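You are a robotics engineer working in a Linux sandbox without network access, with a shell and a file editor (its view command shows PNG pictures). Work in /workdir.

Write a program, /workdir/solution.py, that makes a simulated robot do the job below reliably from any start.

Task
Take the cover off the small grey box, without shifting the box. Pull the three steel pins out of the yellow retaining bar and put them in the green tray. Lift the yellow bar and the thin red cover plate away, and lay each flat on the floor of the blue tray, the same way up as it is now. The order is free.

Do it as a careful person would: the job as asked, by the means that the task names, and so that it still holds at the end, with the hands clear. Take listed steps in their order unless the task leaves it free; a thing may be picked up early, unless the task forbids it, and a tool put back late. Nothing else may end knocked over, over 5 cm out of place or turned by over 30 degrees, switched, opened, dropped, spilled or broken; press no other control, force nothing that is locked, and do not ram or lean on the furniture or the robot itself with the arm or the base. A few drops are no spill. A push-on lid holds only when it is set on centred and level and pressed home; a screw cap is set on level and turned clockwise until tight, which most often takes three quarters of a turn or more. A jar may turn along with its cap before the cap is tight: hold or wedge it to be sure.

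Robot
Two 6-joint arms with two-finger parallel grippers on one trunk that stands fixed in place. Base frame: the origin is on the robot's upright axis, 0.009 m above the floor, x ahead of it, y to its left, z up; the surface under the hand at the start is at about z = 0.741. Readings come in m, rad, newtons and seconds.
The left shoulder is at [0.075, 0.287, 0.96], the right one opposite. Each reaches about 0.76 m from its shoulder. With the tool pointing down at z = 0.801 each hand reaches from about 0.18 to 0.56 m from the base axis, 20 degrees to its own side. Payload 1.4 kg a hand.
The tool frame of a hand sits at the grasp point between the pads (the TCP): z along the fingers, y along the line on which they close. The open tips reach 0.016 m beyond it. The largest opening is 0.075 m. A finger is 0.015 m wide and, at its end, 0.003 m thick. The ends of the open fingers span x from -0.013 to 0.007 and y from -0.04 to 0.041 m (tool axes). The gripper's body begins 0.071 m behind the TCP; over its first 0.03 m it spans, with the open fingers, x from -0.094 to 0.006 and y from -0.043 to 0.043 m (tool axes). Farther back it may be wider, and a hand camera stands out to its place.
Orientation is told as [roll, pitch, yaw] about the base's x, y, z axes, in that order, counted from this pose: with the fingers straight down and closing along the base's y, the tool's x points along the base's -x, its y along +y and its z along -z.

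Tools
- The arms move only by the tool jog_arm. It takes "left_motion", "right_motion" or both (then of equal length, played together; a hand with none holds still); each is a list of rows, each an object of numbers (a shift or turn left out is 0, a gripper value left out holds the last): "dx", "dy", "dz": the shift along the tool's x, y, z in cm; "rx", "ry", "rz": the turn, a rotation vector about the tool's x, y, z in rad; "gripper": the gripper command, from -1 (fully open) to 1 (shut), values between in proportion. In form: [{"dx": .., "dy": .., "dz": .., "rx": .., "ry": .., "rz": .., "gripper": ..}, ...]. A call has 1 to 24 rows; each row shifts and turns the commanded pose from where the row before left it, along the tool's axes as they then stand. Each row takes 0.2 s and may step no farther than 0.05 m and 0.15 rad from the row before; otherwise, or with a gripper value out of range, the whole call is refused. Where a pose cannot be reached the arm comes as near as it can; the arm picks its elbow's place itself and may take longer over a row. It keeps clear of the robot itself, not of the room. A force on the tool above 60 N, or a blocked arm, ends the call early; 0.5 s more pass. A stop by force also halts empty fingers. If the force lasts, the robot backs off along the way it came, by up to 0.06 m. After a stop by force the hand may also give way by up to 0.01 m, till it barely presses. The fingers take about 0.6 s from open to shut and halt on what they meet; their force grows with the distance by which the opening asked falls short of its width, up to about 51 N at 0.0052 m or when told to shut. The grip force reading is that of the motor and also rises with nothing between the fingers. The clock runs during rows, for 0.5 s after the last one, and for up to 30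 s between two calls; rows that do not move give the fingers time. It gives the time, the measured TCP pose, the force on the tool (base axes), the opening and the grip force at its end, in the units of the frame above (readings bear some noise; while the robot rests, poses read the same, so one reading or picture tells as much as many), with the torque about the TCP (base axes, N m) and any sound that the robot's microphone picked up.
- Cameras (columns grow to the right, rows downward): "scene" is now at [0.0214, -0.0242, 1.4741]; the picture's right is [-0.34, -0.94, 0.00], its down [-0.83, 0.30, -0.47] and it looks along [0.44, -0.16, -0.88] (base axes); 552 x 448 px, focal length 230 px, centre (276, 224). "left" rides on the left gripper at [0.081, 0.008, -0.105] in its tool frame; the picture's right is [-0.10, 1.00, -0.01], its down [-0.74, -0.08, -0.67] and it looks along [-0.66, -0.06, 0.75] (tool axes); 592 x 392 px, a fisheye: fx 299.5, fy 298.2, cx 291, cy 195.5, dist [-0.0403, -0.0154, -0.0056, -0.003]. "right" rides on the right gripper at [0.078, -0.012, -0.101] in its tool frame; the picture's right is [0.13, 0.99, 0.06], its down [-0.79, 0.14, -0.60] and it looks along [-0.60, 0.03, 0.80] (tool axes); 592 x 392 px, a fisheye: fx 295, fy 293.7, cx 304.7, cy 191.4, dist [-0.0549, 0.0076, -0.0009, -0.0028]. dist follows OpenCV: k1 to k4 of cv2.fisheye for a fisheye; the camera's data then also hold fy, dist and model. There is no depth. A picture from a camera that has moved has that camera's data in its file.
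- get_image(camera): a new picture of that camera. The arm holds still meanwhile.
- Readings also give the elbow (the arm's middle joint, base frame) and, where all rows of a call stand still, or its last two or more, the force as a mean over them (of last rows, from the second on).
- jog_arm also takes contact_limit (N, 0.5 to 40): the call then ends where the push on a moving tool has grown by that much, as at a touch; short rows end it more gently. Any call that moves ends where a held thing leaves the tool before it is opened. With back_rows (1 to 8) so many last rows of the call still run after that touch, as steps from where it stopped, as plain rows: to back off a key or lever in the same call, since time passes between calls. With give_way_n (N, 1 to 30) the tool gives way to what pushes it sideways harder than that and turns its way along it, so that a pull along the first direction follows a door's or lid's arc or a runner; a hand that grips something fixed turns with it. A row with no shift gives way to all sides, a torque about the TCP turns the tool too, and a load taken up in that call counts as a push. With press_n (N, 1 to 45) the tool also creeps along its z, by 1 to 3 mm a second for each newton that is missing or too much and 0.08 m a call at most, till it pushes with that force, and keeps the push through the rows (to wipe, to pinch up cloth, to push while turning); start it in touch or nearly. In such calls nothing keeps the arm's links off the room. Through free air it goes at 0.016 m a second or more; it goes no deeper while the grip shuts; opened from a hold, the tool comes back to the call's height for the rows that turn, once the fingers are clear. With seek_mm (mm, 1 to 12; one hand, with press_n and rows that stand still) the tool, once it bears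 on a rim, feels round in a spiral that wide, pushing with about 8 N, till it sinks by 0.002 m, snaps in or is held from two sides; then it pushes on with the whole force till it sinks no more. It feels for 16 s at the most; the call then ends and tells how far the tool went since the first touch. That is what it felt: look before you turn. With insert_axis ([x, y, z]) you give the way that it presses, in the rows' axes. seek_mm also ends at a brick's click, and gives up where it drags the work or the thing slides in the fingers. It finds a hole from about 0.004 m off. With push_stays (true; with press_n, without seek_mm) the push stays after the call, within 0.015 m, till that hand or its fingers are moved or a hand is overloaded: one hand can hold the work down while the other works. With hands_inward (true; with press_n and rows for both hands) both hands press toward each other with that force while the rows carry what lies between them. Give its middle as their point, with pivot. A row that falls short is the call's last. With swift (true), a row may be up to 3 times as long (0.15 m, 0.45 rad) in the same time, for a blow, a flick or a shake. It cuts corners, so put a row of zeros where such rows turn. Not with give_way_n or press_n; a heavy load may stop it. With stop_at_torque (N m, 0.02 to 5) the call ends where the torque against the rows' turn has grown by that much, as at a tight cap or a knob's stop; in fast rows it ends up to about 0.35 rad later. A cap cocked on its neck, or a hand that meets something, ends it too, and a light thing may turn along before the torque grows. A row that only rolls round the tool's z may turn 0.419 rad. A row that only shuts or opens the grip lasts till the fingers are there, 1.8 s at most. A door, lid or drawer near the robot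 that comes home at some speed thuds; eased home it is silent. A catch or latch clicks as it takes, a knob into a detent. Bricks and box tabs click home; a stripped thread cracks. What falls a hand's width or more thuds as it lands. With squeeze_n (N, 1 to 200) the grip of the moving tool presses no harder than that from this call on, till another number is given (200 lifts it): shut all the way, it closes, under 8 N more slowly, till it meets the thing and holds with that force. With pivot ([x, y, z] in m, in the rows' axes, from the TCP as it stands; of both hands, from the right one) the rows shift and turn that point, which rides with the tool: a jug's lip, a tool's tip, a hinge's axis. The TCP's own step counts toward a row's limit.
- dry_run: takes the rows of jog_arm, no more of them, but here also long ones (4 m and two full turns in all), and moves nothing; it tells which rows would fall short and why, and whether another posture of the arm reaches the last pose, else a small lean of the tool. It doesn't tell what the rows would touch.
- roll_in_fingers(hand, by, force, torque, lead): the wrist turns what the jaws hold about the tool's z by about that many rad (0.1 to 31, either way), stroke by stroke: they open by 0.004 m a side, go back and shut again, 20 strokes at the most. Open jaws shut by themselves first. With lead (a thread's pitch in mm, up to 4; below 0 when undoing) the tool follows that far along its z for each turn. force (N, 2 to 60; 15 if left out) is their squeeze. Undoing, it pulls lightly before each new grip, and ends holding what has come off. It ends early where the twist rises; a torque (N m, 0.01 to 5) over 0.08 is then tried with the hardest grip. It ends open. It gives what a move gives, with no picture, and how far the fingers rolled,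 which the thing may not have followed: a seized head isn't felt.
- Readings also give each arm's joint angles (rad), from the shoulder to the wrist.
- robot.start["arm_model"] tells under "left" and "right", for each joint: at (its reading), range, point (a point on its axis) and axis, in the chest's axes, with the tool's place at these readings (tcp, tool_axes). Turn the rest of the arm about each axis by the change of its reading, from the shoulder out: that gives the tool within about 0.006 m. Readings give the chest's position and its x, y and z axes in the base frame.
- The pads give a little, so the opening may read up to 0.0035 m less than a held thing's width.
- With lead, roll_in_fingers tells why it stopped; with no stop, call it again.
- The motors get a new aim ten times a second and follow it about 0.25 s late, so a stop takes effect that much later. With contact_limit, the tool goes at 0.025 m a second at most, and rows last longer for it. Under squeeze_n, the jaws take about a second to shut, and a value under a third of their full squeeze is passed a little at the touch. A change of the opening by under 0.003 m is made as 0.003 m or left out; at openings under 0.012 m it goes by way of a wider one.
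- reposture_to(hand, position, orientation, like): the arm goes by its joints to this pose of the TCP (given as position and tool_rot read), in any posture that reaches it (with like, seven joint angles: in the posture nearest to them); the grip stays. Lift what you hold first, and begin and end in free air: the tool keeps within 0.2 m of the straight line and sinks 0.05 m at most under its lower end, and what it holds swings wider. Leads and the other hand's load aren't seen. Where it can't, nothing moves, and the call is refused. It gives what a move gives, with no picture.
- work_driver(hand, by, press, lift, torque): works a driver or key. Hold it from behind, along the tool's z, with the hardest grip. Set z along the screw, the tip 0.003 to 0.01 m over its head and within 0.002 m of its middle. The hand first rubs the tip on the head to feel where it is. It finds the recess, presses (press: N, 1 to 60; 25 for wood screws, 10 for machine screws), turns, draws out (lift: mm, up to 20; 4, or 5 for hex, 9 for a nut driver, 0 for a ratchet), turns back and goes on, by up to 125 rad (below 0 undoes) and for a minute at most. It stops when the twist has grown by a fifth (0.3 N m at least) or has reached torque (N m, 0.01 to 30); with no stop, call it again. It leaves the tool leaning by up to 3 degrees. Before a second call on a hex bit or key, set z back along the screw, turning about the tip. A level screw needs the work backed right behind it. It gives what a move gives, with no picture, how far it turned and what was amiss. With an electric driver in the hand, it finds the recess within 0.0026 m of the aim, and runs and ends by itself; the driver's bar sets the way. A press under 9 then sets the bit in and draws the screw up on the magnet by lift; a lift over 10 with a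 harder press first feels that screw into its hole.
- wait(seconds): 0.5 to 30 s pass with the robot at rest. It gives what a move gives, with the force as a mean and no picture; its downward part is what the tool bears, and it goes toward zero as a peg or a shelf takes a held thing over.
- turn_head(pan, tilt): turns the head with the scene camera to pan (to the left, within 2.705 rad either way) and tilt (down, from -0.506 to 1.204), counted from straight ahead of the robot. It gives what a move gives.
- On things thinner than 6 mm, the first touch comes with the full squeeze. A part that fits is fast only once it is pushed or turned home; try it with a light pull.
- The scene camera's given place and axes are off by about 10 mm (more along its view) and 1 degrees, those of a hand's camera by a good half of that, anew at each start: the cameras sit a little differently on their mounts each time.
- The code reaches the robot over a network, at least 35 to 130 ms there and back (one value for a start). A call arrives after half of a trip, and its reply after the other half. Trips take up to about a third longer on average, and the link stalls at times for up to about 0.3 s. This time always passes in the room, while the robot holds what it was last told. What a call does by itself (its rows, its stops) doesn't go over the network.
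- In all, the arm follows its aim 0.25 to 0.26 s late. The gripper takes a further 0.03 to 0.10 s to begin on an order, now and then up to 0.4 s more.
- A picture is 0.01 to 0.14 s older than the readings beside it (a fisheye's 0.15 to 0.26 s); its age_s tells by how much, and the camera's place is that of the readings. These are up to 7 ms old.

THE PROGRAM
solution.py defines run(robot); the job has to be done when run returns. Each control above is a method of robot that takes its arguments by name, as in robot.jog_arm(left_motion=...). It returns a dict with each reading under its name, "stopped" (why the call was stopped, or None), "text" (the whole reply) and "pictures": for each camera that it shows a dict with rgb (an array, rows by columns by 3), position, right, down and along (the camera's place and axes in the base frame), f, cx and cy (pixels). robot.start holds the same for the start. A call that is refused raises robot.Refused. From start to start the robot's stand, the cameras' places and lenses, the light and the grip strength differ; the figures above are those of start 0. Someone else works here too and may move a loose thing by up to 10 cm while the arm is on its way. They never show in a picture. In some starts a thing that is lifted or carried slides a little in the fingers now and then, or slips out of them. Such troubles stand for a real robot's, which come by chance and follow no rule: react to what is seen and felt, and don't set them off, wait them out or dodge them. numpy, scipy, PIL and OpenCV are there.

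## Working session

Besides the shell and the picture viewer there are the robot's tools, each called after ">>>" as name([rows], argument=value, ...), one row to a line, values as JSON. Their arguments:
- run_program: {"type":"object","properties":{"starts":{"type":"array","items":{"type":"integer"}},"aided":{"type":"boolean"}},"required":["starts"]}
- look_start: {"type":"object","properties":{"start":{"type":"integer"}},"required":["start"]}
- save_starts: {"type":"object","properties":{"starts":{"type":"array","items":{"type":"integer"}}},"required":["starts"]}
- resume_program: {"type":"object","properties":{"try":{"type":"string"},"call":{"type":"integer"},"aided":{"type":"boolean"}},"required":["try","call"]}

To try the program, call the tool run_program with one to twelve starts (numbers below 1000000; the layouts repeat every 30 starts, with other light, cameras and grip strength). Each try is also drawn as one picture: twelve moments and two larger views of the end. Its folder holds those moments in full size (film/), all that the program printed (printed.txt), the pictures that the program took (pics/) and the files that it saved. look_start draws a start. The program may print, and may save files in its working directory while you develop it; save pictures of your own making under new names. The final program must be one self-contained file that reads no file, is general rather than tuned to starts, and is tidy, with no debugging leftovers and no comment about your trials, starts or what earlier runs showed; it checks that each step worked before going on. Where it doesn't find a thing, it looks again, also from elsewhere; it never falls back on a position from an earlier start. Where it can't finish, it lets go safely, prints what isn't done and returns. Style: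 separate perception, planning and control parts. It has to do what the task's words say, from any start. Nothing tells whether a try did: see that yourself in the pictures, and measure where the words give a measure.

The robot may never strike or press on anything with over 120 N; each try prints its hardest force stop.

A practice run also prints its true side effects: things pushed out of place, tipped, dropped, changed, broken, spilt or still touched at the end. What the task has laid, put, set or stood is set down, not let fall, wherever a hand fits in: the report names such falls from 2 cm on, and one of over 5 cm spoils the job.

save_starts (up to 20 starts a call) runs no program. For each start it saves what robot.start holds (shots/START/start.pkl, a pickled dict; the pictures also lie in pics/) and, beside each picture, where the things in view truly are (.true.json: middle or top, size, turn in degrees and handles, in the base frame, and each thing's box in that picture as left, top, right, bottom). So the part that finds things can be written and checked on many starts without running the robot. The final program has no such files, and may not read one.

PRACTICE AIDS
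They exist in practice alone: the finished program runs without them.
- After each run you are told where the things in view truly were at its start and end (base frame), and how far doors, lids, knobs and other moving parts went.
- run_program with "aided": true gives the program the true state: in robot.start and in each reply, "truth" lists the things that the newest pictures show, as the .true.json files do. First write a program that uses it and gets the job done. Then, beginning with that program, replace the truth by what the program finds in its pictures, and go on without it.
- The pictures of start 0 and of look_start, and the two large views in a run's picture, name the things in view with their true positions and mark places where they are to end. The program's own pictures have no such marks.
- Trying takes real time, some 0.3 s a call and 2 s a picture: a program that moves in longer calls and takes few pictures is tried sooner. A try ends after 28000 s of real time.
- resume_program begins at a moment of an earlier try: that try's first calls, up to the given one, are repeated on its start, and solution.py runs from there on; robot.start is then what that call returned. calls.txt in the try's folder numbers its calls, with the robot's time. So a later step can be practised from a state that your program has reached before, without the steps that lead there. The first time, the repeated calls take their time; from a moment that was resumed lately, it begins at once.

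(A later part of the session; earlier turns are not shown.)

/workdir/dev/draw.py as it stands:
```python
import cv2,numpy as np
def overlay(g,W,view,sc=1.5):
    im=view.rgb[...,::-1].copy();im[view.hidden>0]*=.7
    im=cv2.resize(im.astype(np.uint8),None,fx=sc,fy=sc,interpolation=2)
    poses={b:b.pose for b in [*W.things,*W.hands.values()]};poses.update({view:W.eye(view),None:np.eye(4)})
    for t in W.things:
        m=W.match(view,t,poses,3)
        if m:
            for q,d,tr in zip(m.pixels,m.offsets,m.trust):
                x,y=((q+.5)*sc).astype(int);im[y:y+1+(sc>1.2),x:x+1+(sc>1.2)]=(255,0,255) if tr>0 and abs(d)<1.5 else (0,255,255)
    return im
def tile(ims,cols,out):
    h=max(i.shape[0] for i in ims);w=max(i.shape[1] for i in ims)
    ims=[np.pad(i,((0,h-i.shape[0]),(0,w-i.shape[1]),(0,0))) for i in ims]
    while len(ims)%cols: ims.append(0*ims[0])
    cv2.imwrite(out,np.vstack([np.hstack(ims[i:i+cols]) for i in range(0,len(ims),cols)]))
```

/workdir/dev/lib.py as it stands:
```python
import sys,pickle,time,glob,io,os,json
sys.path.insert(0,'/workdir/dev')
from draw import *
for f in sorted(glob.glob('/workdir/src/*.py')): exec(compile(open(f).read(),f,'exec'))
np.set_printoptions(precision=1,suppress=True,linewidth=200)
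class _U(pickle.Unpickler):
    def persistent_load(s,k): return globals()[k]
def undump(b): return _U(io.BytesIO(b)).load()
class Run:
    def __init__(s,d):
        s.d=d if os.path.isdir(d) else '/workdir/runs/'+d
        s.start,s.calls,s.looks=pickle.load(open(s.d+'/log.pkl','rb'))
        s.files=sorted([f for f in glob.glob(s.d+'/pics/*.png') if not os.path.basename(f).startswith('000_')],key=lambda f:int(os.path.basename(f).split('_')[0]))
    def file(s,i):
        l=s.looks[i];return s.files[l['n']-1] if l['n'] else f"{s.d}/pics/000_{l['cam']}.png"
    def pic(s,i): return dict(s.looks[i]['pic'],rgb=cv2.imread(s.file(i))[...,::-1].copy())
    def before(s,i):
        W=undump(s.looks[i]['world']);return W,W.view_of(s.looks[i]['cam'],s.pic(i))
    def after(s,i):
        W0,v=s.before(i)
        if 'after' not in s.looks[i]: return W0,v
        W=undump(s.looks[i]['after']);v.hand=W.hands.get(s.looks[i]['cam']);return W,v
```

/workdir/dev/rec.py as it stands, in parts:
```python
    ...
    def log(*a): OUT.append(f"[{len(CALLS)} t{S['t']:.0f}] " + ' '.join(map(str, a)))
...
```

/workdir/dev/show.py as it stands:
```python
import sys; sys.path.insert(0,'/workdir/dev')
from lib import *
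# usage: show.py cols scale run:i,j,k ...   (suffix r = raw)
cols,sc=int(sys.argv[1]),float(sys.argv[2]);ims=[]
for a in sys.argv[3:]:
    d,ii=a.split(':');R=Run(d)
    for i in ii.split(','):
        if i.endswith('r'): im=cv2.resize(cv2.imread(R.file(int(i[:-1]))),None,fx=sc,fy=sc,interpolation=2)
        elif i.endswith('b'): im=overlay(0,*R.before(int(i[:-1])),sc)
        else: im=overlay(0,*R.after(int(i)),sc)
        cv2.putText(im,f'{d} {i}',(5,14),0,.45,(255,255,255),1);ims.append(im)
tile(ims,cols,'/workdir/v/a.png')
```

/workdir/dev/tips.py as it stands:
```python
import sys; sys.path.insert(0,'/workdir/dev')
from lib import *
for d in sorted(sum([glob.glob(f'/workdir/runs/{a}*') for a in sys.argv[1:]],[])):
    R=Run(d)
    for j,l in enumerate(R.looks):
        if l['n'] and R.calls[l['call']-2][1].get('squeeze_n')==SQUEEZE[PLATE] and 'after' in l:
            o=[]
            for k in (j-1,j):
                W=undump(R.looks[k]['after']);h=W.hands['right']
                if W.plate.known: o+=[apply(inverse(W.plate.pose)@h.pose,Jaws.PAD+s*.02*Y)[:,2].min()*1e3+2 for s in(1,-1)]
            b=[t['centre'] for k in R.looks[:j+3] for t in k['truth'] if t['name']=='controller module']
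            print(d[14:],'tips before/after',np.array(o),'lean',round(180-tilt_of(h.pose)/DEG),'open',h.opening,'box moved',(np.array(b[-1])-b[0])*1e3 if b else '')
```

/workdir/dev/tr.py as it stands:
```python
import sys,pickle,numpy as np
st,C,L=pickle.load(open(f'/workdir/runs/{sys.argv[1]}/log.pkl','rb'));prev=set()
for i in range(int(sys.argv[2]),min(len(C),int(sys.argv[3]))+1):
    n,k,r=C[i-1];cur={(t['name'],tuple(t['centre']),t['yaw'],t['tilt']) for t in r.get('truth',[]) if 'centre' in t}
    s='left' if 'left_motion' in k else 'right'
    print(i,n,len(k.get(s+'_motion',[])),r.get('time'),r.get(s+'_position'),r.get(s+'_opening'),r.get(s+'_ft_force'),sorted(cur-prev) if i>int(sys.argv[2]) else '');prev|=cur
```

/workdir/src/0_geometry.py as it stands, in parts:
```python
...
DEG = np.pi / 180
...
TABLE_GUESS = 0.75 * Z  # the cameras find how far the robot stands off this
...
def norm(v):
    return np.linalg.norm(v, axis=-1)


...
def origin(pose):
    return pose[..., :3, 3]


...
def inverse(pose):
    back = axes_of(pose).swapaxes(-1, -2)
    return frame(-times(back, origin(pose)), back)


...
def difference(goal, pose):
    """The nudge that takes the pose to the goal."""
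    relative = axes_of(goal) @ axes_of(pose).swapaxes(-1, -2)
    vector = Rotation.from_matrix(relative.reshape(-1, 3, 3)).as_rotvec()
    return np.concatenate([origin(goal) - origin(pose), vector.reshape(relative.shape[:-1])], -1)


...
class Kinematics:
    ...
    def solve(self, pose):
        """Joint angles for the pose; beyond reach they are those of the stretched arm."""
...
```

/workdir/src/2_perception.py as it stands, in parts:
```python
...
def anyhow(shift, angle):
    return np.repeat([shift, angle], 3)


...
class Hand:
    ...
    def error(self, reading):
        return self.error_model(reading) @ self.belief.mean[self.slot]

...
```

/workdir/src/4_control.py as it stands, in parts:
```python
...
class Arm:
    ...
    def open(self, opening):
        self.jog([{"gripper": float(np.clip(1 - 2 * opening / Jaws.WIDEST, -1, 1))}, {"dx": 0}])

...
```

```bash
cd /workdir && OMP_NUM_THREADS=1 python3 dev/tips.py 009 012 013 014 015 016 2>&1 | awk '{print}' | sort -t' ' -k1,1 | sed 's/tips before.after//; s/box moved//' | awk '{for(i=1;i<=NF;i++) if($i=="lean") l=$(i+1); print l, $0}' | sort -n
```

```text
                                         ~~~~^^^^^^^^^^^^^^^^^^^^^
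     R=Run(d)
     s.start,s.calls,s.looks=pickle.load(open(s.d+'/log.pkl','rb'))
   File "/workdir/dev/lib.py", line 12, in __init__
   File "/workdir/dev/tips.py", line 4, in <module>
15 009_start3  [ 3.   3.2 -0.2 -0.3] lean 15 open 0.0392  [-2.  3.  0.]
15 009_start8  [2.4 2.3 1.9 1.9] lean 15 open 0.0392  [0. 0. 0.]
16 009_start9  [4.6 4.7 0.2 0.4] lean 16 open 0.0391  [0. 0. 0.]
16 FileNotFoundError: [Errno 2] No such file or directory: '/workdir/runs/012_start10/log.pkl'
16 Traceback (most recent call last):
20 009_start7  [5.  5.  1.7 1.6] lean 20 open 0.0391  [0. 0. 0.]
25 009_start11  [5.5 5.6 2.1 2.2] lean 25 open 0.0389  [0. 0. 0.]
25 009_start13  [1.4 1.3 1.7 1.7] lean 25 open 0.039  [0. 0. 0.]
25 009_start4  [3.5 3.5 1.1 1.2] lean 25 open 0.039  [0. 0. 0.]
25 009_start6  [5.1 4.8 1.  0.8] lean 25 open 0.0592  [2. 1. 0.]
35 009_start12  [4.2 4.1 0.6 0.8] lean 35 open 0.0391  [0. 0. 0.]
35 009_start5  [2.7 2.7 1.1 1.2] lean 35 open 0.0392  [0. 0. 0.]
40 009_start10  [2.5 2.5 1.7 1.7] lean 40 open 0.0391  [0. 0. 0.]
40 009_start2  [5.8 5.8 0.1 0.3] lean 40 open 0.0392  [ 1. -1.  0.]
```

```bash
cd /workdir && sed -i 's/^    R=Run(d)$/    if not os.path.exists(d+"\/log.pkl"): continue\n    R=Run(d)/' dev/tips.py && OMP_NUM_THREADS=1 python3 dev/tips.py 010 011 012 013 014 015 016 2>&1 | sed 's/tips before.after//; s/box moved//' | awk '{for(i=1;i<=NF;i++) if($i=="lean") l=$(i+1); print l, $0}' | sort -n | cut -d' ' -f2-; python3 dev/show.py 2 1.5 016_start20:44r,54r
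```

```text
015_start6  [0.6 0.6 1.9 1.9] lean 15 open 0.0391  [0. 0. 0.]
013_start17  [1.4 1.4 1.8 1.7] lean 20 open 0.0392  [0. 0. 0.]
013_start19  [-0.5 -0.5  1.6  1.8] lean 20 open 0.0393  [0. 0. 0.]
014_start0  [1.6 1.6 1.6 1.6] lean 20 open 0.0391  [0. 0. 0.]
014_start3  [1.9 1.8 2.1 2.1] lean 20 open 0.039  [0. 0. 0.]
014_start8  [1.5 1.4 1.4 1.4] lean 20 open 0.0391  [0. 0. 0.]
014_start9  [1.1 1.1 0.9 1. ] lean 20 open 0.0391  [0. 0. 0.]
015_start0  [1.3 1.5 1.3 1.4] lean 20 open 0.0391  [0. 0. 0.]
016_start28  [0.3 0.2 1.7 1.8] lean 20 open 0.0391  [0. 0. 0.]
013_start14  [1.6 1.5 2.6 2.5] lean 25 open 0.0391  [0. 0. 0.]
013_start18  [1.2 1.3 1.9 2. ] lean 25 open 0.0391  [0. 0. 0.]
014_start11  [2.1 2.  0.7 0.7] lean 25 open 0.0393  [0. 1. 0.]
014_start7  [1.9 1.8 3.8 3.8] lean 25 open 0.0  [0. 0. 0.]
013_start20  [1.9 2.  2.  1.9] lean 30 open 0.0392  [0. 0. 0.]
013_start22  [1.  1.1 0.5 0.7] lean 30 open 0.039  [0. 0. 0.]
013_start24  [1.3 1.2 1.8 1.7] lean 30 open 0.039  [0. 0. 0.]
014_start12  [1.3 1.3 1.8 1.7] lean 30 open 0.0391  [0. 0. 0.]
014_start13  [2.1 2.2 3.3 3.3] lean 30 open 0.039  [0. 0. 0.]
014_start5  [1.4 1.3 1.6 1.7] lean 30 open 0.0392  [0. 0. 0.]
013_start21  [1.3 1.3 0.5 0.6] lean 35 open 0.0391  [-1.  1.  0.]
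013_start25  [1.8 2.  1.5 1.6] lean 35 open 0.0392  [0. 0. 0.]
014_start2  [2.1 2.1 2.6 2.7] lean 35 open 0.0392  [0. 0. 0.]
015_start4  [1.2 1.2 1.4 1.3] lean 35 open 0.039  [0. 0. 0.]
016_start12  [0.9 0.9 0.9 0.9] lean 35 open 0.0391  [0. 0. 0.]
016_start20  [ 0.2  0.3 -0.4 -0.3] lean 35 open 0.0448  [0. 0. 0.]
016_start20  [ 0.4  0.5 -0.3 -0.3] lean 35 open 0.0448  [0. 0. 0.]
016_start20  [1.4 1.5 2.1 2.2] lean 35 open 0.0392  [0. 0. 0.]
016_start26  [1.2 1.1 1.2 1.2] lean 35 open 0.0389  [0. 0. 0.]
016_start27  [1.1 1.3 1.  1.2] lean 35 open 0.039  [0. 0. 0.]
016_start27  [1.6 1.7 2.5 2.6] lean 35 open 0.039  [0. 0. 0.]
014_start10  [1.4 1.4 1.5 1.7] lean 36 open 0.0391  [0. 0. 0.]
013_start16  [1.5 1.5 1.8 1.9] lean 40 open 0.0392  [0. 0. 0.]
014_start1  [1.2 1.3 1.9 2. ] lean 40 open 0.0391  [-1.  0.  0.]
015_start16  [0.9 1.  0.8 0.9] lean 40 open 0.039  [0. 0. 0.]
016_start10  [0.7 0.8 2.2 2.2] lean 40 open 0.0391  [0. 0. 0.]
016_start2  [1.1 1.2 1.1 1.2] lean 40 open 0.0392  [0. 0. 0.]
016_start24  [0.7 0.7 0.6 0.7] lean 40 open 0.039  [0. 0. 0.]
013_start15  [1.5 1.6 1.3 1.3] lean 45 open 0.0392  [0. 0. 0.]
013_start23  [1.9 2.  2.6 2.7] lean 45 open 0.039  [0. 0. 0.]
016_start1  [1.6 1.7 2.2 2.4] lean 45 open 0.0391  [0. 0. 0.]
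016_start15  [1.  0.9 1.1 1. ] lean 45 open 0.039  [0. 0. 0.]
016_start23  [1.  1.1 1.7 1.8] lean 45 open 0.039  [0. 0. 0.]
```

View /workdir/v/a.png

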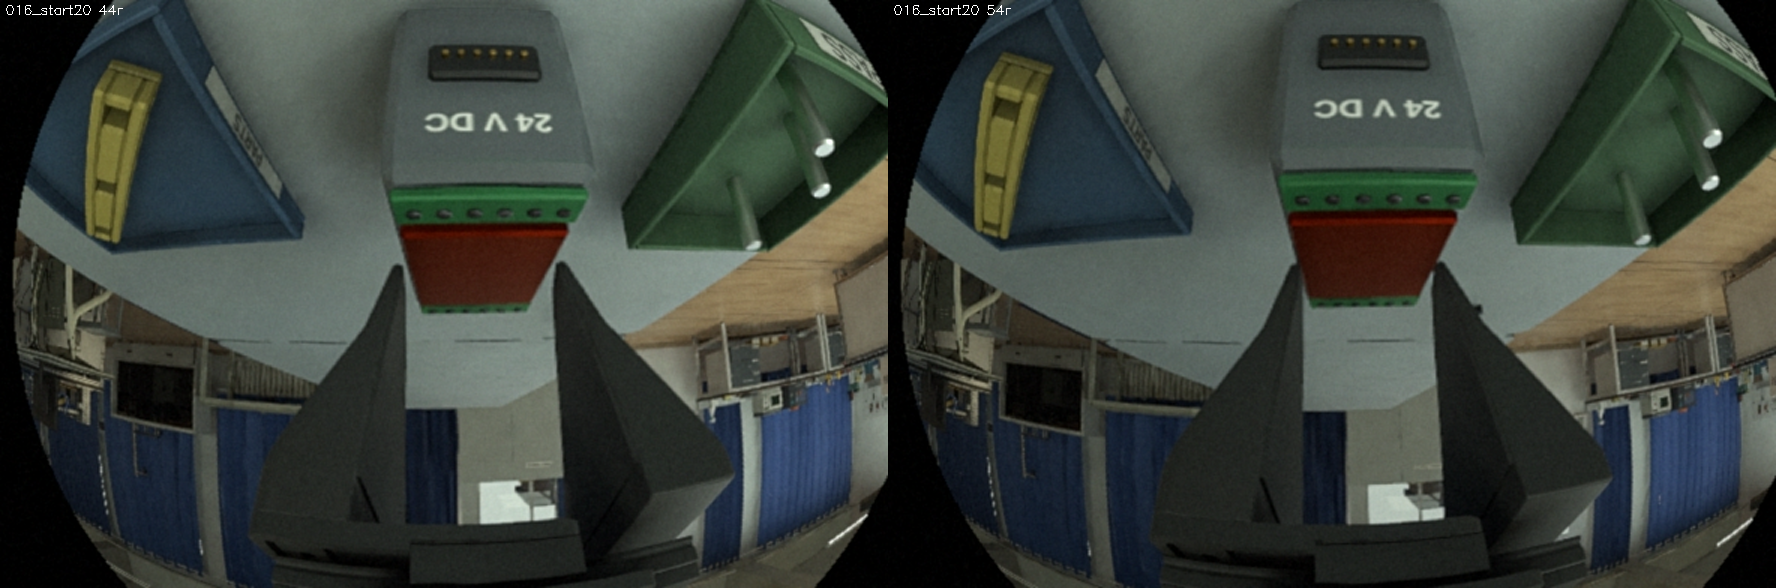

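```bash
cd /workdir && grep -B3 -A6 'does not show' runs/016_start15/log.txt | cut -c1-220; grep -B6 -A9 'SHIFTED hand 74' runs/016_start15/log.txt | cut -c1-220; python3 dev/tr.py 016_start15 195 215; grep -B1 -A1 SHIFTED runs/016_start2[467]/log.txt | cut -c18-220
```

```text
[104 t170] plan_pick yellow bar right cost 7.30 w 25/45 lean 45/45 head 85/40 grip [-17.    0.   12.3] spot [-6.  0.  5.] yaw -45 tilt 0 q3 1.33/0.76 cpu 1.1
[108 t180] look 31 ['pick', 'approach', 'look']  | gre:0.72/102 blu:0.97/107 gre:0.72/79 red:0.64/64 yel:0.55/164 pin1:0.65/69 pin2:0.45/60 pin3:0.72/40
[111 t185] look 32 ['pick', 'approach', 'look'] MISSING yellow bar | gre:0.73/115 blu:0.97/109 gre:0.86/87 red:0.95/42 yel:0.36/166 pin1:0.69/72 pin2:0.47/60 pin3:0.69/39
[111 t185] PRINT Trouble: the yellow bar does not show where it was
[120 t201] look 33 ['confirm', 'look_at', 'look'] MISSING pin 2 | gre:1.00/81 blu:0.88/105 gre:0.89/80 red:0.94/32 yel:0.98/152 pin1:- pin2:0.38/37 pin3:-
[120 t201] plan_pick yellow bar right cost 7.30 w 25/45 lean 45/45 head 85/40 grip [-17.    0.   12.3] spot [-6.  0.  5.] yaw -45 tilt 0 q3 1.33/0.76 cpu 1.0
[124 t210] look 34 ['pick', 'approach', 'look']  | gre:0.69/104 blu:0.97/105 gre:0.84/97 red:1.00/42 yel:0.52/164 pin1:0.75/69 pin2:0.45/58 pin3:0.78/41
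[128 t216] look 35 ['pick', 'approach', 'look'] MISSING pin 2 | gre:0.75/115 blu:0.95/111 gre:0.87/87 red:0.93/43 yel:0.40/166 pin1:0.72/72 pin2:0.28/60 pin3:0.74/39
[139 t232] look 36 ['pick', 'approach', 'look'] MISSING yellow bar pin 2 | gre:0.72/119 blu:0.98/112 gre:0.84/92 red:0.89/35 yel:0.38/162 pin1:0.82/72 pin2:0.27/60 pin3:0.78/37
[140 t236] shut [(0.0248, 22.2)]
[192 t315] look 46 ['pick', 'approach', 'look']  | gre:0.66/115 blu:0.85/110 gre:0.88/105 red:0.49/134 yel:1.00/139 pin1:0.68/77 pin2:0.60/63 pin3:0.80/40
[197 t322] look 47 ['pick', 'approach', 'look']  | gre:0.65/116 blu:0.85/110 gre:0.89/104 red:0.49/134 yel:1.00/140 pin1:0.74/77 pin2:0.63/63 pin3:0.76/41
[198 t325] shut [(0.039, 14.4)]
[199 t325] look 48 ['take', 'pick', 'look']  | gre:0.72/116 blu:0.85/109 gre:0.86/107 red:0.47/66 yel:1.00/139 pin1:0.68/77 pin2:0.57/63 pin3:0.71/41
[202 t329] look 49 ['take', 'pick', 'look']  | gre:0.67/107 blu:0.90/107 gre:0.81/113 red:0.80/70 yel:1.00/133 pin1:0.80/75 pin2:0.52/63 pin3:0.78/41
[202 t329] plan_place red plate right cost 7.87 w 40/40 lean 45/45 head 84/55 grip [-11.2  -0.2  16.5] spot [36. 30. -1.] yaw -30 tilt 0 q3 1.30/0.54 cpu 0.0
[206 t339] SHIFTED hand 74 433
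[206 t339] SHIFTED ['blue tray'] 74 370
[206 t339] SHIFTED ['yellow bar'] 74 331
[206 t339] look 50 ['step', 'place', 'look']  | gre:- blu:0.92/129 gre:0.82/155 red:1.00/67 yel:0.96/125 pin1:- pin2:- pin3:-
[215 t352] look 51 ['step', 'place', 'look']  | gre:- blu:0.87/109 gre:0.78/149 red:0.99/70 yel:0.92/172 pin1:- pin2:- pin3:-
[218 t356] look 52 ['step', 'place', 'look']  | gre:- blu:0.85/127 gre:0.78/148 red:0.97/61 yel:0.81/174 pin1:- pin2:- pin3:-
[223 t364] look 53 ['step', 'place', 'look']  | gre:- blu:0.89/130 gre:0.76/146 red:1.00/124 yel:0.98/139 pin1:- pin2:- pin3:-
[226 t369] look 54 ['confirm', 'look_at', 'look']  | gre:- blu:0.99/183 gre:0.81/64 red:1.00/78 yel:0.99/128 pin1:- pin2:- pin3:-
[229 t374] look 55 ['confirm', 'look_at', 'look']  | gre:1.00/158 blu:0.94/65 gre:0.51/68 red:1.00/9 yel:1.00/48 pin1:0.71/69 pin2:0.86/63 pin3:0.84/69
[231 t381] PRINT Done: the pins are in the green tray, and the bar and the plate lie flat in the blue tray.
195 jog_arm 6 320.4 [0.5092, -0.0419, 0.8275] 0.0594 [1.4, 0.9, -0.2] 
196 wait 0 321.5 [0.5092, -0.0418, 0.8275] 0.0594 [0.2, 0.4, -1.4] []
197 get_image 0 None None None None []
198 jog_arm 3 325.0 [0.5092, -0.0417, 0.8276] 0.039 [2.3, 0.4, 0.4] [('blank plate', (0.508, -0.031, 0.815), -95.0, 0)]
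199 get_image 0 None None None None []
200 jog_arm 7 327.6 [0.5084, -0.0424, 0.8347] 0.039 [0.9, 0.6, -1.3] [('blank plate', (0.507, -0.031, 0.823), -95.0, 0)]
201 wait 0 328.7 [0.5084, -0.0424, 0.8348] 0.039 [2.3, -0.6, -1.1] []
202 get_image 0 None None None None []
203 jog_arm 24 334.9 [0.5931, -0.0946, 0.8014] 0.039 [7.6, 0.6, -0.6] [('blank plate', (0.594, -0.087, 0.79), -107.0, 0)]
204 jog_arm 13 338.1 [0.6359, -0.0202, 0.785] 0.039 [1.1, 0.5, -1.1] [('blank plate', (0.642, -0.017, 0.767), -125.0, 1)]
205 wait 0 339.2 [0.636, -0.0202, 0.785] 0.039 [2.0, 0.6, -2.0] []
206 get_image 0 None None None None []
207 jog_arm 6 342.0 [0.6286, -0.0135, 0.7922] 0.039 [-3.9, -1.5, -0.6] [('blank plate', (0.634, -0.01, 0.776), -124.0, 1)]
208 wait 0 343.1 [0.6286, -0.0135, 0.7924] 0.039 [-2.8, -2.1, -1.5] []
209 jog_arm 6 344.9 [0.6312, -0.0133, 0.7937] 0.039 [6.5, 1.3, -0.7] [('blank plate', (0.637, -0.009, 0.777), -124.0, 1)]
210 wait 0 346.1 [0.6311, -0.0133, 0.7936] 0.039 [3.4, 0.2, -1.1] []
211 jog_arm 6 347.9 [0.6315, -0.0133, 0.7921] 0.039 [7.5, 2.0, -1.6] [('blank plate', (0.637, -0.009, 0.776), -124.0, 1)]
212 wait 0 349.0 [0.6316, -0.0137, 0.7919] 0.039 [4.1, 1.0, -1.0] []
213 jog_arm 8 351.2 [0.6357, -0.0118, 0.7863] 0.039 [5.8, 1.7, -0.8] [('blank plate', (0.641, -0.007, 0.77), -124.0, 1)]
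214 wait 0 352.4 [0.6355, -0.0116, 0.7858] 0.039 [-0.9, -0.1, -0.9] []
215 get_image 0 None None None None []
log.txt-[102 t164] look 28 ['step', 'place', 'look']  | gre:0.71/178 blu:1.00/33 gre:0.94/126 red:0.89/44 yel:0.94/158 pin1:0.71/115 pin2:0.40/67 pin3:0.98/53
log.txt:[105 t167] SHIFTED hand 567 628
log.txt-[105 t167] look 29 ['step', 'place', 'look']  | gre:0.92/176 blu:0.97/29 gre:0.95/124 red:0.84/45 yel:0.84/155 pin1:0.67/115 pin2:0.55/56 pin3:0.83/53

log.txt-[151 t238] look 41 ['pick', 'approach', 'look']  | gre:0.96/124 blu:0.97/117 gre:0.94/162 red:0.86/134 yel:1.00/150 pin1:0.89/72 pin2:0.82/22 pin3:0.82/57
log.txt:[162 t252] SHIFTED ['red plate'] 723 766
log.txt-[162 t252] look 42 ['pick', 'approach', 'look']  | gre:0.97/118 blu:0.97/122 gre:0.93/161 red:0.80/128 yel:1.00/150 pin1:0.91/74 pin2:0.81/21 pin3:0.84/56

log.txt-[62 t102] look 18 ['step', 'place', 'look'] MISSING pin 1 | gre:1.00/149 blu:- gre:0.76/80 red:1.00/32 yel:0.95/75 pin1:0.34/131 pin2:0.61/59 pin3:-
log.txt:[67 t109] SHIFTED ['yellow bar'] 281 378
log.txt-[67 t109] look 19 ['step', 'place', 'look']  | gre:1.00/158 blu:- gre:0.78/78 red:0.95/22 yel:0.52/54 pin1:0.47/156 pin2:0.77/48 pin3:-
log.txt-[70 t113] look 20 ['step', 'place', 'look']  | gre:1.00/164 blu:- gre:0.80/79 red:1.00/20 yel:0.91/47 pin1:0.74/167 pin2:0.74/34 pin3:-
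log.txt:[75 t119] SHIFTED ['yellow bar'] 433 466
log.txt-[75 t119] look 21 ['step', 'place', 'look']  | gre:1.00/159 blu:- gre:0.79/77 red:1.00/30 yel:0.93/71 pin1:0.53/121 pin2:0.88/98 pin3:-

log.txt-[60 t99] look 18 ['step', 'place', 'look']  | gre:0.80/166 blu:0.00/1 gre:0.46/123 red:0.98/44 yel:0.78/117 pin1:0.65/130 pin2:0.70/61 pin3:0.94/48
log.txt:[63 t103] SHIFTED hand 368 442
log.txt:[63 t103] SHIFTED ['yellow bar'] 368 423
log.txt-[63 t103] look 19 ['step', 'place', 'look']  | gre:0.98/175 blu:- gre:0.40/117 red:0.84/51 yel:0.43/77 pin1:0.46/162 pin2:0.50/54 pin3:0.96/48
log.txt:[66 t107] SHIFTED ['yellow bar'] 355 391
log.txt-[66 t107] look 20 ['step', 'place', 'look'] MISSING grey box | gre:0.98/175 blu:- gre:0.35/118 red:0.78/54 yel:0.58/76 pin1:0.45/170 pin2:0.68/25 pin3:0.83/48

log.txt-[72 t116] plan_pick pin 3 right cost 1.79 w 10/30 lean 20/20 head 31/28 grip [-2.4  0.7 18.4] spot [-48.  -24.    9.5] yaw 0 tilt 0 q3 0.92/1.48 cpu 0.2
log.txt:[76 t126] SHIFTED ['yellow bar'] 559 639
log.txt-[76 t126] look 22 ['pick', 'approach', 'look'] MISSING pin 2 | gre:0.99/120 blu:0.99/161 gre:0.58/110 red:1.00/74 yel:0.80/141 pin1:0.88/66 pin2:0.38/58 pin3:0.84/61
```

```bash
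cd /workdir && python3 dev/show.py 3 1.1 016_start15:32r,32,50b 016_start26:19r,19 016_start27:19
```

```text
(no output)
```

View /workdir/v/a.png

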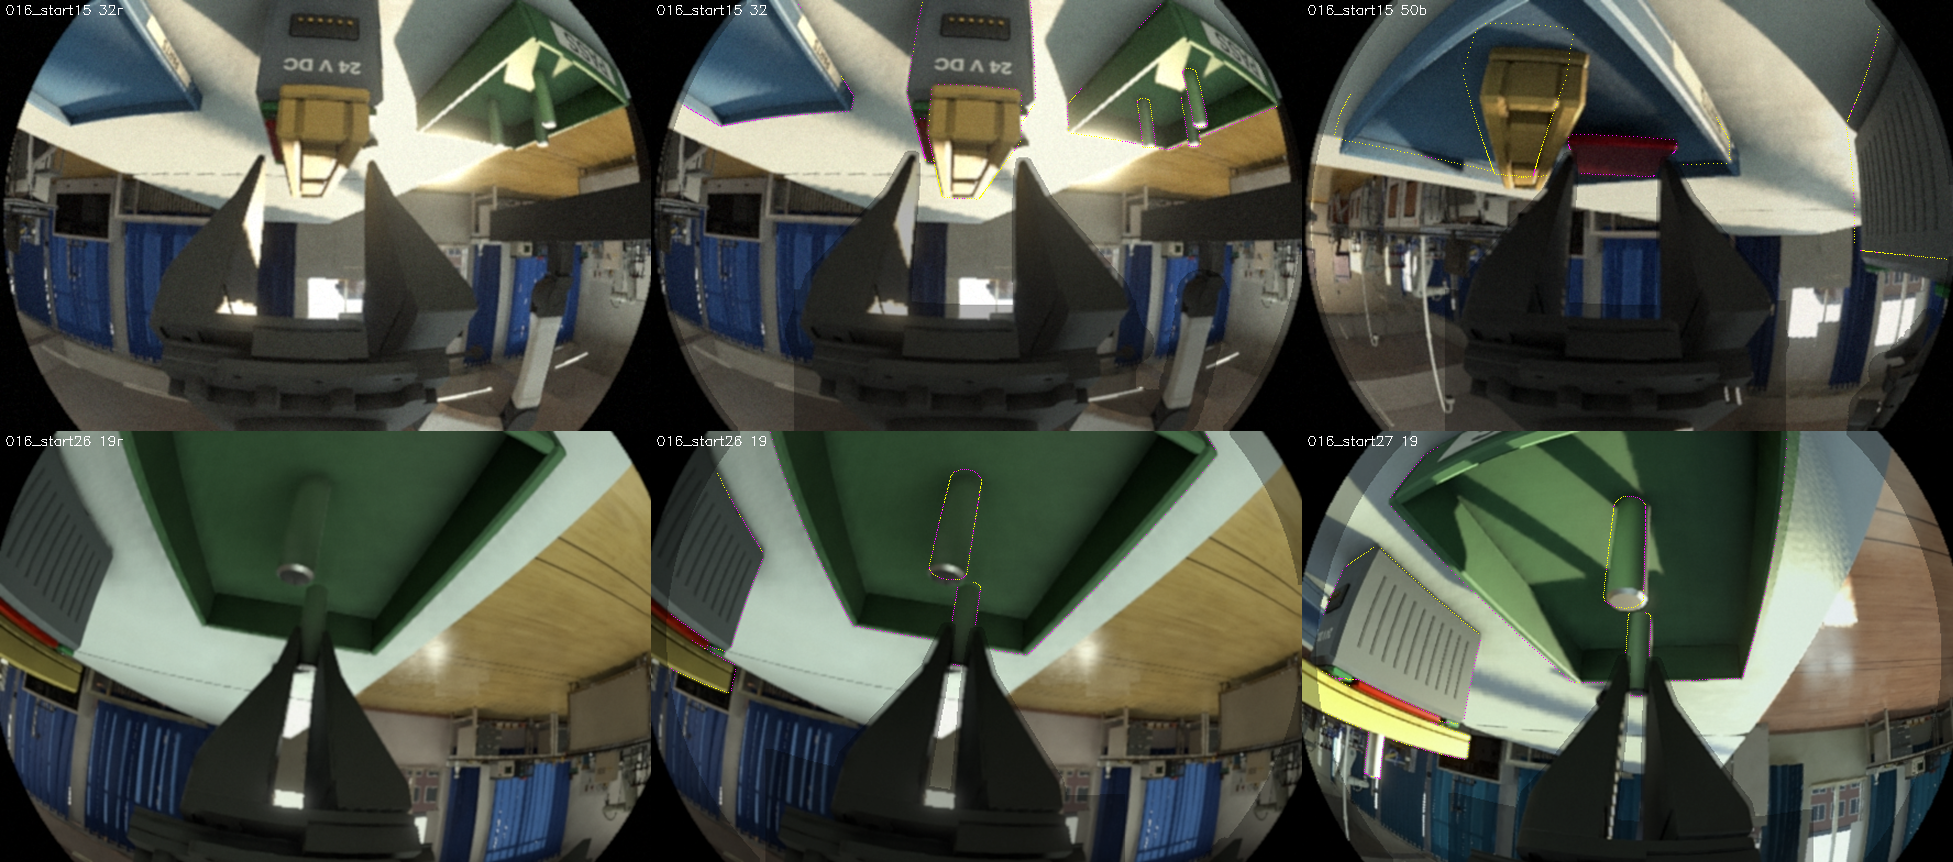

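```bash
cd /workdir && cat > dev/inn.py <<'E'
import sys; sys.path.insert(0,'/workdir/dev')
from lib import *
A=[]
for d in sorted(sum([glob.glob(f'/workdir/runs/{a}*') for a in sys.argv[1:]],[])):
    if not os.path.exists(d+"/log.pkl") or d.endswith('016_start29'): continue
    R=Run(d);lines={int(l.split('look ')[1].split()[0]):l for l in open(d+'/log.txt') if '] look ' in l}
    for j,l in enumerate(R.looks):
        if j<6 or 'after' not in l or l['cam']=='scene': continue
        a,b=undump(l['world']),undump(l['after']);s=l['cam'];a.hands[s].reading=b.hands[s].reading
        t=min(('green','blue','box'),key=lambda n:norm(origin(getattr(b,n).pose-b.hands[s].pose)))
        pa,pb=[inverse(getattr(w,t).pose)@w.hands[s].pose for w in(a,b)];e=difference(pb,pa)*anyhow(1e3,1/DEG);A.append(e)
        if norm(e[:3])>5.5 or norm(e[3:])>1.3: print(d[14:],j,t,e,lines[j].split('[')[2].split(']')[0],b.hands[s].kinematics.solve(b.hands[s].reading).round(2))
A=np.array(A);print(len(A),A.std(0),np.percentile(np.abs(A),99,0))
E
OMP_NUM_THREADS=1 python3 dev/inn.py 015 016
```

```text
016_start15 50 blue [-5.4 -4.4 -6.8  0.8  0.2 -1.1] 'step', 'place', 'look' [ 0.4  1.4  0.5  0.6  1.2 -0.4]
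016_start15 54 box [ 2.5  3.6  5.7 -0.5 -0.2  0.6] 'confirm', 'look_at', 'look' [ 0.4  1.   0.7  0.8  1.6 -0. ]
016_start28 46 blue [-3.6  6.3 -0.  -0.1  0.3  0.1] 'step', 'place', 'look' [ 0.2  1.1  0.9  0.8  1.4 -0.6]
016_start28 50 blue [ 4.3 -7.3  2.5 -0.1 -0.1 -0.4] 'confirm', 'look_at', 'look' [0.3 0.9 1.  0.8 1.6 0. ]
719 [0.6 0.9 0.6 0.1 0.1 0.1] [2.6 3.1 2.4 0.4 0.4 0.3]
```

```bash
cd /workdir && cat > /tmp/x.py <<'E'
import sys; sys.path.insert(0,'/workdir/dev')
from lib import *
for d,rng in(('016_start15',range(30,56)),('016_start28',range(33,52))):
  R=Run(d)
  for j in rng:
    l=R.looks[j];b=undump(l['after']);h=b.hands['right'];c=[c for c in R.calls[:l['call']] if 'right_position' in c[2]][-1][2]
    print(j,l['call'],'read',origin(h.reading)*1e3,'vs last reply',(origin(h.reading)+TABLE_GUESS-c['right_position'])*1e3,'err',h.error(h.reading)*anyhow(1e3,1/DEG),'play',b.belief.mean[h.play_slot]*anyhow(1e3,1/DEG),np.array(c['right_joint angles'])[[0,1,3,4,5,6]]*100//1,{t.name[:4]:round(float(s.share),2) for t,s in b.support.items() if t.colour!='grey'})
E
OMP_NUM_THREADS=1 python3 /tmp/x.py; python3 dev/show.py 3 1.1 016_start28:46b,46,50b
```

```text
30 104 read [353.8 -15.   73.3] vs last reply [-0.1  0.3  0. ] err [ 4.   6.4 -3.1  1.3 -1.6 -1.1] play [ 0.3  0.1 -0.1  0.1 -0.   0.1] [ 77.  55. 174.  56. 167.  31.] {'gree': 1.0, 'blue': 0.43, 'red ': 1.0, 'yell': 0.88}
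31 108 read [507.8 -50.8 106.6] vs last reply [ 0.2 -0.1  0.1] err [ 3.   2.5  0.6  1.1 -1.9 -1. ] play [-0.4  0.2 -0.2  0.1 -0.2  0. ] [  35.   79.  129.   70.   88. -101.] {'gree': 0.72, 'blue': 0.97, 'red ': 0.64, 'yell': 0.55}
32 111 read [507.4 -49.3  86.9] vs last reply [-0.2 -0.   0.3] err [ 3.7  1.9  0.3  0.9 -2.  -1.1] play [-0.  -0.1 -0.4 -0.1 -0.2 -0. ] [  35.   82.  131.   65.   87. -102.] {'gree': 0.73, 'blue': 0.97, 'red ': 0.95, 'yell': 0.36}
33 120 read [473.9 -50.2 160.6] vs last reply [-0.2  0.2  0.2] err [ 4.2  4.3 -1.3  1.1 -1.9 -1.2] play [-0.  -0.   0.4  0.  -0.  -0.1] [ 54.  74. 107. 101. 156.  -2.] {'gree': 1.0, 'blue': 0.88, 'red ': 0.94, 'yell': 0.98}
34 124 read [508.4 -49.8 106.4] vs last reply [-0.  -0.4  0.1] err [ 3.7  1.6  0.4  1.  -2.  -1.1] play [ 0.  -0.2 -0.3  0.  -0.1 -0. ] [  35.   80.  127.   71.   86. -102.] {'gree': 0.69, 'blue': 0.97, 'red ': 1.0, 'yell': 0.52}
35 128 read [508.  -49.5  86.6] vs last reply [-0.3 -0.2  0.4] err [ 3.7  1.4  0.2  0.9 -2.  -1.1] play [-0.1 -0.3 -0.4 -0.1 -0.2 -0. ] [  35.   83.  130.   66.   86. -103.] {'gree': 0.75, 'blue': 0.95, 'red ': 0.93, 'yell': 0.4}
36 139 read [508.  -50.4  84.2] vs last reply [-0.1  0.2  0.1] err [ 3.5  1.8  0.1  0.7 -2.  -1. ] play [-0.3  0.  -0.5 -0.2 -0.2  0. ] [  35.   83.  131.   65.   86. -102.] {'gree': 0.72, 'blue': 0.98, 'red ': 0.89, 'yell': 0.38}
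37 141 read [506.5 -50.6  83.1] vs last reply [-0.2 -0.3 -0. ] err [ 3.8  1.6  0.3  0.7 -2.  -1. ] play [-0.1 -0.1 -0.3 -0.2 -0.2  0. ] [  35.   83.  131.   65.   86. -102.] {'gree': 0.71, 'blue': 0.96, 'red ': 1.0, 'yell': 0.5}
38 144 read [504.  -51.8  88.9] vs last reply [-0.1  0.1  0.2] err [ 3.6  1.4 -0.1  0.7 -2.  -1. ] play [-0.2 -0.4 -0.5 -0.2 -0.2  0.1] [  35.   82.  130.   69.   86. -102.] {'gree': 0.73, 'blue': 0.95, 'red ': 0.98, 'yell': 0.55}
39 148 read [653.5 -65.3  39. ] vs last reply [-0.2  0.   0.1] err [ 4.1 -3.3  1.2  0.9 -2.  -0.9] play [-0.  -1.9 -1.6  0.   0.1 -0.1] [ 32. 125.  73.  46. 129. -29.] {'blue': 0.89, 'red ': 0.86, 'yell': 0.95}
40 154 read [655.2 -59.4  28.5] vs last reply [0.  0.2 0.3] err [ 4.3 -3.7  1.1  0.9 -1.9 -0.9] play [ 0.2 -2.1 -1.7  0.   0.1 -0.1] [ 33. 127.  73.  42. 130. -29.] {'blue': 0.86, 'red ': 0.84, 'yell': 0.88}
41 157 read [657.1 -58.5  22.2] vs last reply [-0.2 -0.2  0.2] err [ 4.6 -3.8  1.6  0.9 -1.9 -0.9] play [ 0.5 -2.  -1.4  0.   0.1 -0. ] [ 33. 127.  76.  38. 130. -28.] {'blue': 0.88, 'red ': 0.91, 'yell': 0.91}
42 163 read [658.2 -59.   49.7] vs last reply [-0.1  0.   0. ] err [ 4.  -3.   2.   0.9 -1.9 -0.8] play [ 0.  -1.4 -1.1  0.   0.1 -0. ] [ 33. 123.  74.  43. 130. -28.] {'blue': 0.87, 'red ': 0.79, 'yell': 0.99}
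43 167 read [509.9 -40.3  93. ] vs last reply [-0.2 -0.3  0.1] err [ 4.3  0.   0.1  1.  -2.  -1.1] play [ 0.3 -1.1 -0.3  0.  -0.1 -0.1] [ 37.  83. 128.  65.  88. -98.] {'gree': 0.68, 'blue': 0.94, 'red ': 0.62, 'yell': 1.0}
44 170 read [511.4 -40.   84.6] vs last reply [-0.  -0.1  0.3] err [ 4.1  0.2  0.2  0.9 -2.  -1. ] play [ 0.1 -0.8 -0.3 -0.  -0.1 -0. ] [ 37.  83. 131.  60.  88. -99.] {'gree': 0.62, 'blue': 0.93, 'red ': 0.5, 'yell': 1.0}
45 181 read [509.4 -41.3  78.7] vs last reply [-0.3 -0.   0.2] err [ 3.9  0.9  0.   0.9 -2.  -1. ] play [-0.2 -0.  -0.4 -0.1 -0.1  0.1] [ 37.  85. 131.  61.  87. -98.] {'gree': 0.68, 'blue': 0.86, 'red ': 0.51, 'yell': 1.0}
46 192 read [508.6 -41.6  76.8] vs last reply [-0.1 -0.   0.5] err [ 4.1  1.1 -0.3  0.9 -2.  -1. ] play [-0.1  0.1 -0.7 -0.1 -0.1  0.1] [ 37.  84. 132.  60.  87. -99.] {'gree': 0.66, 'blue': 0.85, 'red ': 0.49, 'yell': 1.0}
47 197 read [509.1 -41.7  77.7] vs last reply [-0.1  0.1  0.2] err [ 4.   1.5 -0.2  0.9 -2.  -0.9] play [-0.2  0.5 -0.5 -0.  -0.1  0.1] [ 37.  85. 131.  61.  87. -98.] {'gree': 0.65, 'blue': 0.85, 'red ': 0.49, 'yell': 1.0}
48 199 read [509.1 -41.6  77.9] vs last reply [-0.1  0.1  0.3] err [ 4.   1.6 -0.2  0.8 -2.  -1. ] play [-0.2  0.6 -0.6 -0.1 -0.1  0.1] [ 37.  84. 131.  60.  87. -98.] {'gree': 0.72, 'blue': 0.85, 'red ': 0.47, 'yell': 1.0}
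49 202 read [508.1 -42.5  84.9] vs last reply [-0.3 -0.1  0.1] err [ 3.8  1.9 -0.   0.8 -2.  -0.9] play [-0.4  0.7 -0.3 -0.1 -0.1  0.1] [ 37.  83. 130.  63.  87. -98.] {'gree': 0.67, 'blue': 0.9, 'red ': 0.8, 'yell': 1.0}
50 206 read [635.8 -19.9  35.1] vs last reply [-0.2  0.3  0.1] err [ 7.7 -6.3 -5.   0.6 -1.3 -1.8] play [ 3.4 -5.1 -7.  -0.3  0.7 -0.9] [ 37. 135.  53.  60. 116. -45.] {'blue': 0.92, 'red ': 1.0, 'yell': 0.96}
51 215 read [635.3 -11.6  35.9] vs last reply [-0.2 -0.   0.1] err [ 6.9 -4.8 -3.4  0.6 -1.4 -1.6] play [ 2.7 -3.7 -5.5 -0.3  0.6 -0.7] [ 38. 134.  56.  56. 116. -46.] {'blue': 0.87, 'red ': 0.99, 'yell': 0.92}
52 218 read [633.8 -12.6  25.2] vs last reply [-0.3 -0.1  0. ] err [ 5.9 -3.9 -3.1  0.6 -1.3 -1.5] play [ 1.9 -2.8 -5.  -0.3  0.6 -0.6] [ 38. 135.  58.  54. 115. -46.] {'blue': 0.85, 'red ': 0.97, 'yell': 0.81}
53 223 read [633.5 -12.   53.5] vs last reply [-0.2 -0.2  0. ] err [ 7.5 -4.7 -4.3  0.6 -1.4 -1.4] play [ 3.3 -3.4 -6.  -0.3  0.5 -0.5] [ 38. 131.  54.  61. 115. -46.] {'blue': 0.89, 'red ': 1.0, 'yell': 0.98}
54 226 read [597.  -44.5 126.4] vs last reply [-0.1 -0.2  0. ] err [ 4.6 -0.3  0.4  0.8 -1.9 -0.9] play [ 0.  -0.7 -0.5 -0.1  0.1  0. ] [ 44. 104.  73.  78. 156.  -1.] {'blue': 0.99, 'red ': 1.0, 'yell': 0.99}
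55 229 read [362.9 -20.5 127.3] vs last reply [0.1 0.3 0.1] err [ 4.2  6.5 -6.   1.2 -1.8 -1.2] play [ 0.5  0.2 -0.5 -0.  -0.1 -0.1] [ 74.  71. 125. 111. 156.  -2.] {'gree': 1.0, 'blue': 0.94, 'red ': 1.0, 'yell': 1.0}
33 126 read [491.4 -18.3  96.2] vs last reply [ 0.1 -0.2  0.1] err [ 3.9 -9.6 -6.1 -1.6  4.4 -1.3] play [ 0.9 -0.2  0.8  0.  -0.1 -0.1] [ 57.  72. 141.  47. 151. -19.] {'gree': 0.98, 'blue': 0.94, 'red ': 0.55, 'yell': 0.65}
34 132 read [489.2 -19.5  91.8] vs last reply [ 0.1 -0.1  0.2] err [ 3.8 -9.5 -6.4 -1.6  4.4 -1.3] play [ 0.9 -0.2  0.4  0.  -0.1 -0.1] [ 57.  72. 143.  46. 150. -19.] {'gree': 0.97, 'blue': 0.91, 'red ': 0.42, 'yell': 0.69}
35 134 read [488.7 -19.6  91.8] vs last reply [0.  0.1 0. ] err [ 3.8 -9.9 -6.1 -1.6  4.3 -1.4] play [ 0.8 -0.5  0.6  0.1 -0.1 -0.1] [ 57.  72. 143.  47. 150. -19.] {'gree': 0.98, 'blue': 0.9, 'red ': 0.61, 'yell': 0.61}
36 137 read [484.4 -22.3  95.3] vs last reply [ 0.3 -0.1  0.2] err [  3.4 -10.3  -6.   -1.6   4.4  -1.4] play [ 0.6 -0.9  0.3  0.1 -0.1 -0.1] [ 57.  71. 142.  51. 150. -19.] {'gree': 0.98, 'blue': 0.98, 'red ': 1.0, 'yell': 0.64}
37 141 read [ 600.  -136.6   52.1] vs last reply [ 0.1 -0.4  0.1] err [-3.1 -7.7 -7.7 -0.4  5.  -1.1] play [-1.5 -0.3 -1.1 -0.   0.2  0.1] [ 31. 100. 107.  56. 168.  20.] {'blue': 0.89, 'red ': 0.0, 'yell': 0.99}
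38 147 read [ 604.7 -136.    37. ] vs last reply [ 0.  -0.4  0.6] err [-3.3 -6.7 -8.2 -0.3  5.2 -1. ] play [-1.6  0.5 -1.2 -0.   0.3  0.1] [ 31. 104. 106.  51. 168.  20.] {'blue': 0.82, 'yell': 0.91}
39 150 read [ 606.9 -135.3   36.2] vs last reply [-0.1 -0.2  0.3] err [-3.2 -7.  -7.8 -0.4  5.2 -1. ] play [-1.5  0.3 -0.7 -0.1  0.4  0.1] [ 31. 104. 106.  50. 168.  21.] {'blue': 0.84, 'yell': 0.94}
40 155 read [ 608.9 -133.3   67.2] vs last reply [ 0.  -0.1  0.3] err [-3.3 -8.4 -9.1 -0.1  5.1 -1.1] play [-1.6 -0.8 -1.5  0.2  0.3  0. ] [ 31. 101. 101.  58. 168.  21.] {'blue': 0.99, 'yell': 0.98}
41 160 read [496.6 -16.4 100.8] vs last reply [ 0.4 -0.2  0.3] err [  4.  -11.2  -4.9  -1.7   4.5  -1.3] play [ 1.3 -1.1  0.4 -0.   0.  -0.1] [ 57.  81. 121.  68. 153. -19.] {'gree': 1.0, 'blue': 0.99, 'red ': 0.6, 'yell': 0.93}
42 165 read [493.5 -14.6  88.4] vs last reply [-0.   0.1  0.1] err [  4.5 -11.3  -4.7  -1.7   4.5  -1.3] play [ 1.7 -1.2  0.5 -0.1  0.  -0.1] [ 58.  82. 125.  63. 152. -18.] {'gree': 0.98, 'blue': 0.98, 'red ': 0.66, 'yell': 0.98}
43 176 read [491.2 -15.3  82.6] vs last reply [ 0.3 -0.   0.2] err [  4.  -10.9  -4.8  -1.7   4.5  -1.3] play [ 1.2 -0.8  0.4 -0.   0.  -0. ] [ 58.  82. 127.  62. 152. -18.] {'gree': 0.99, 'blue': 0.98, 'red ': 0.66, 'yell': 0.97}
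44 178 read [492.2 -15.   84.1] vs last reply [-0.  -0.4  0. ] err [  4.4 -10.8  -4.8  -1.7   4.4  -1.3] play [ 1.5 -0.7  0.5 -0.1 -0.  -0. ] [ 58.  82. 126.  62. 152. -18.] {'gree': 0.98, 'blue': 0.98, 'red ': 0.66, 'yell': 0.99}
45 182 read [490.5 -16.6  89.9] vs last reply [ 0.  -0.1  0.2] err [  4.  -10.5  -4.8  -1.7   4.5  -1.3] play [ 1.3 -0.4  0.3 -0.1  0.  -0. ] [ 58.  81. 125.  64. 152. -18.] {'gree': 0.99, 'blue': 0.97, 'red ': 0.74, 'yell': 0.99}
46 186 read [ 606.8 -188.5   51.6] vs last reply [ 0.3 -0.4  0.2] err [-9.1 -3.3 -5.1  0.3  5.  -1. ] play [-4.1  1.4  0.3 -0.3  0.1  0.2] [ 19. 107.  93.  74. 139. -56.] {'gree': 0.83, 'blue': 0.54, 'red ': 0.96, 'yell': 0.83}
47 192 read [ 615.3 -192.4   30.2] vs last reply [ 0.  -0.2  0.3] err [-11.7  -1.   -7.2   0.3   5.1  -1. ] play [-6.7  3.6 -2.1 -0.3  0.1  0.1] [ 18. 116.  83.  76. 139. -57.] {'blue': 0.7, 'red ': 1.0, 'yell': 0.81}
48 195 read [ 617.5 -193.4   30.6] vs last reply [ 0.2 -0.  -0. ] err [-12.8  -1.   -7.    0.4   5.1  -1. ] play [-7.6  3.6 -1.9 -0.2  0.1  0.2] [ 18. 119.  77.  80. 140. -57.] {'blue': 0.7, 'red ': 1.0, 'yell': 0.8}
49 200 read [ 618.5 -193.4   61.3] vs last reply [ 0.1 -0.1 -0.1] err [-13.5  -0.7  -7.6   0.4   5.4  -0.7] play [-8.3  3.8 -2.2 -0.3  0.3  0.3] [ 18. 116.  70.  89. 140. -57.] {'gree': 0.81, 'blue': 0.72, 'red ': 1.0, 'yell': 0.88}
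50 203 read [ 576.4 -158.7  124.6] vs last reply [ 0.2 -0.1  0.3] err [-3.9 -4.9 -5.6 -0.3  5.2 -1. ] play [-0.6  1.2  0.2 -0.3  0.2  0. ] [ 27.  88. 100.  83. 159.   1.] {'gree': 1.0, 'blue': 0.68, 'red ': 1.0, 'yell': 0.99}
51 206 read [382.7  70.8 126.2] vs last reply [-0.  -0.1 -0.2] err [  8.4 -12.4  -1.4  -3.2   3.8  -1.2] play [-0.1 -0.4  0.6 -0.2  0.  -0.1] [ 85.  85. 101. 100. 159.   4.] {'gree': 0.85, 'blue': 0.96, 'yell': 1.0}
```

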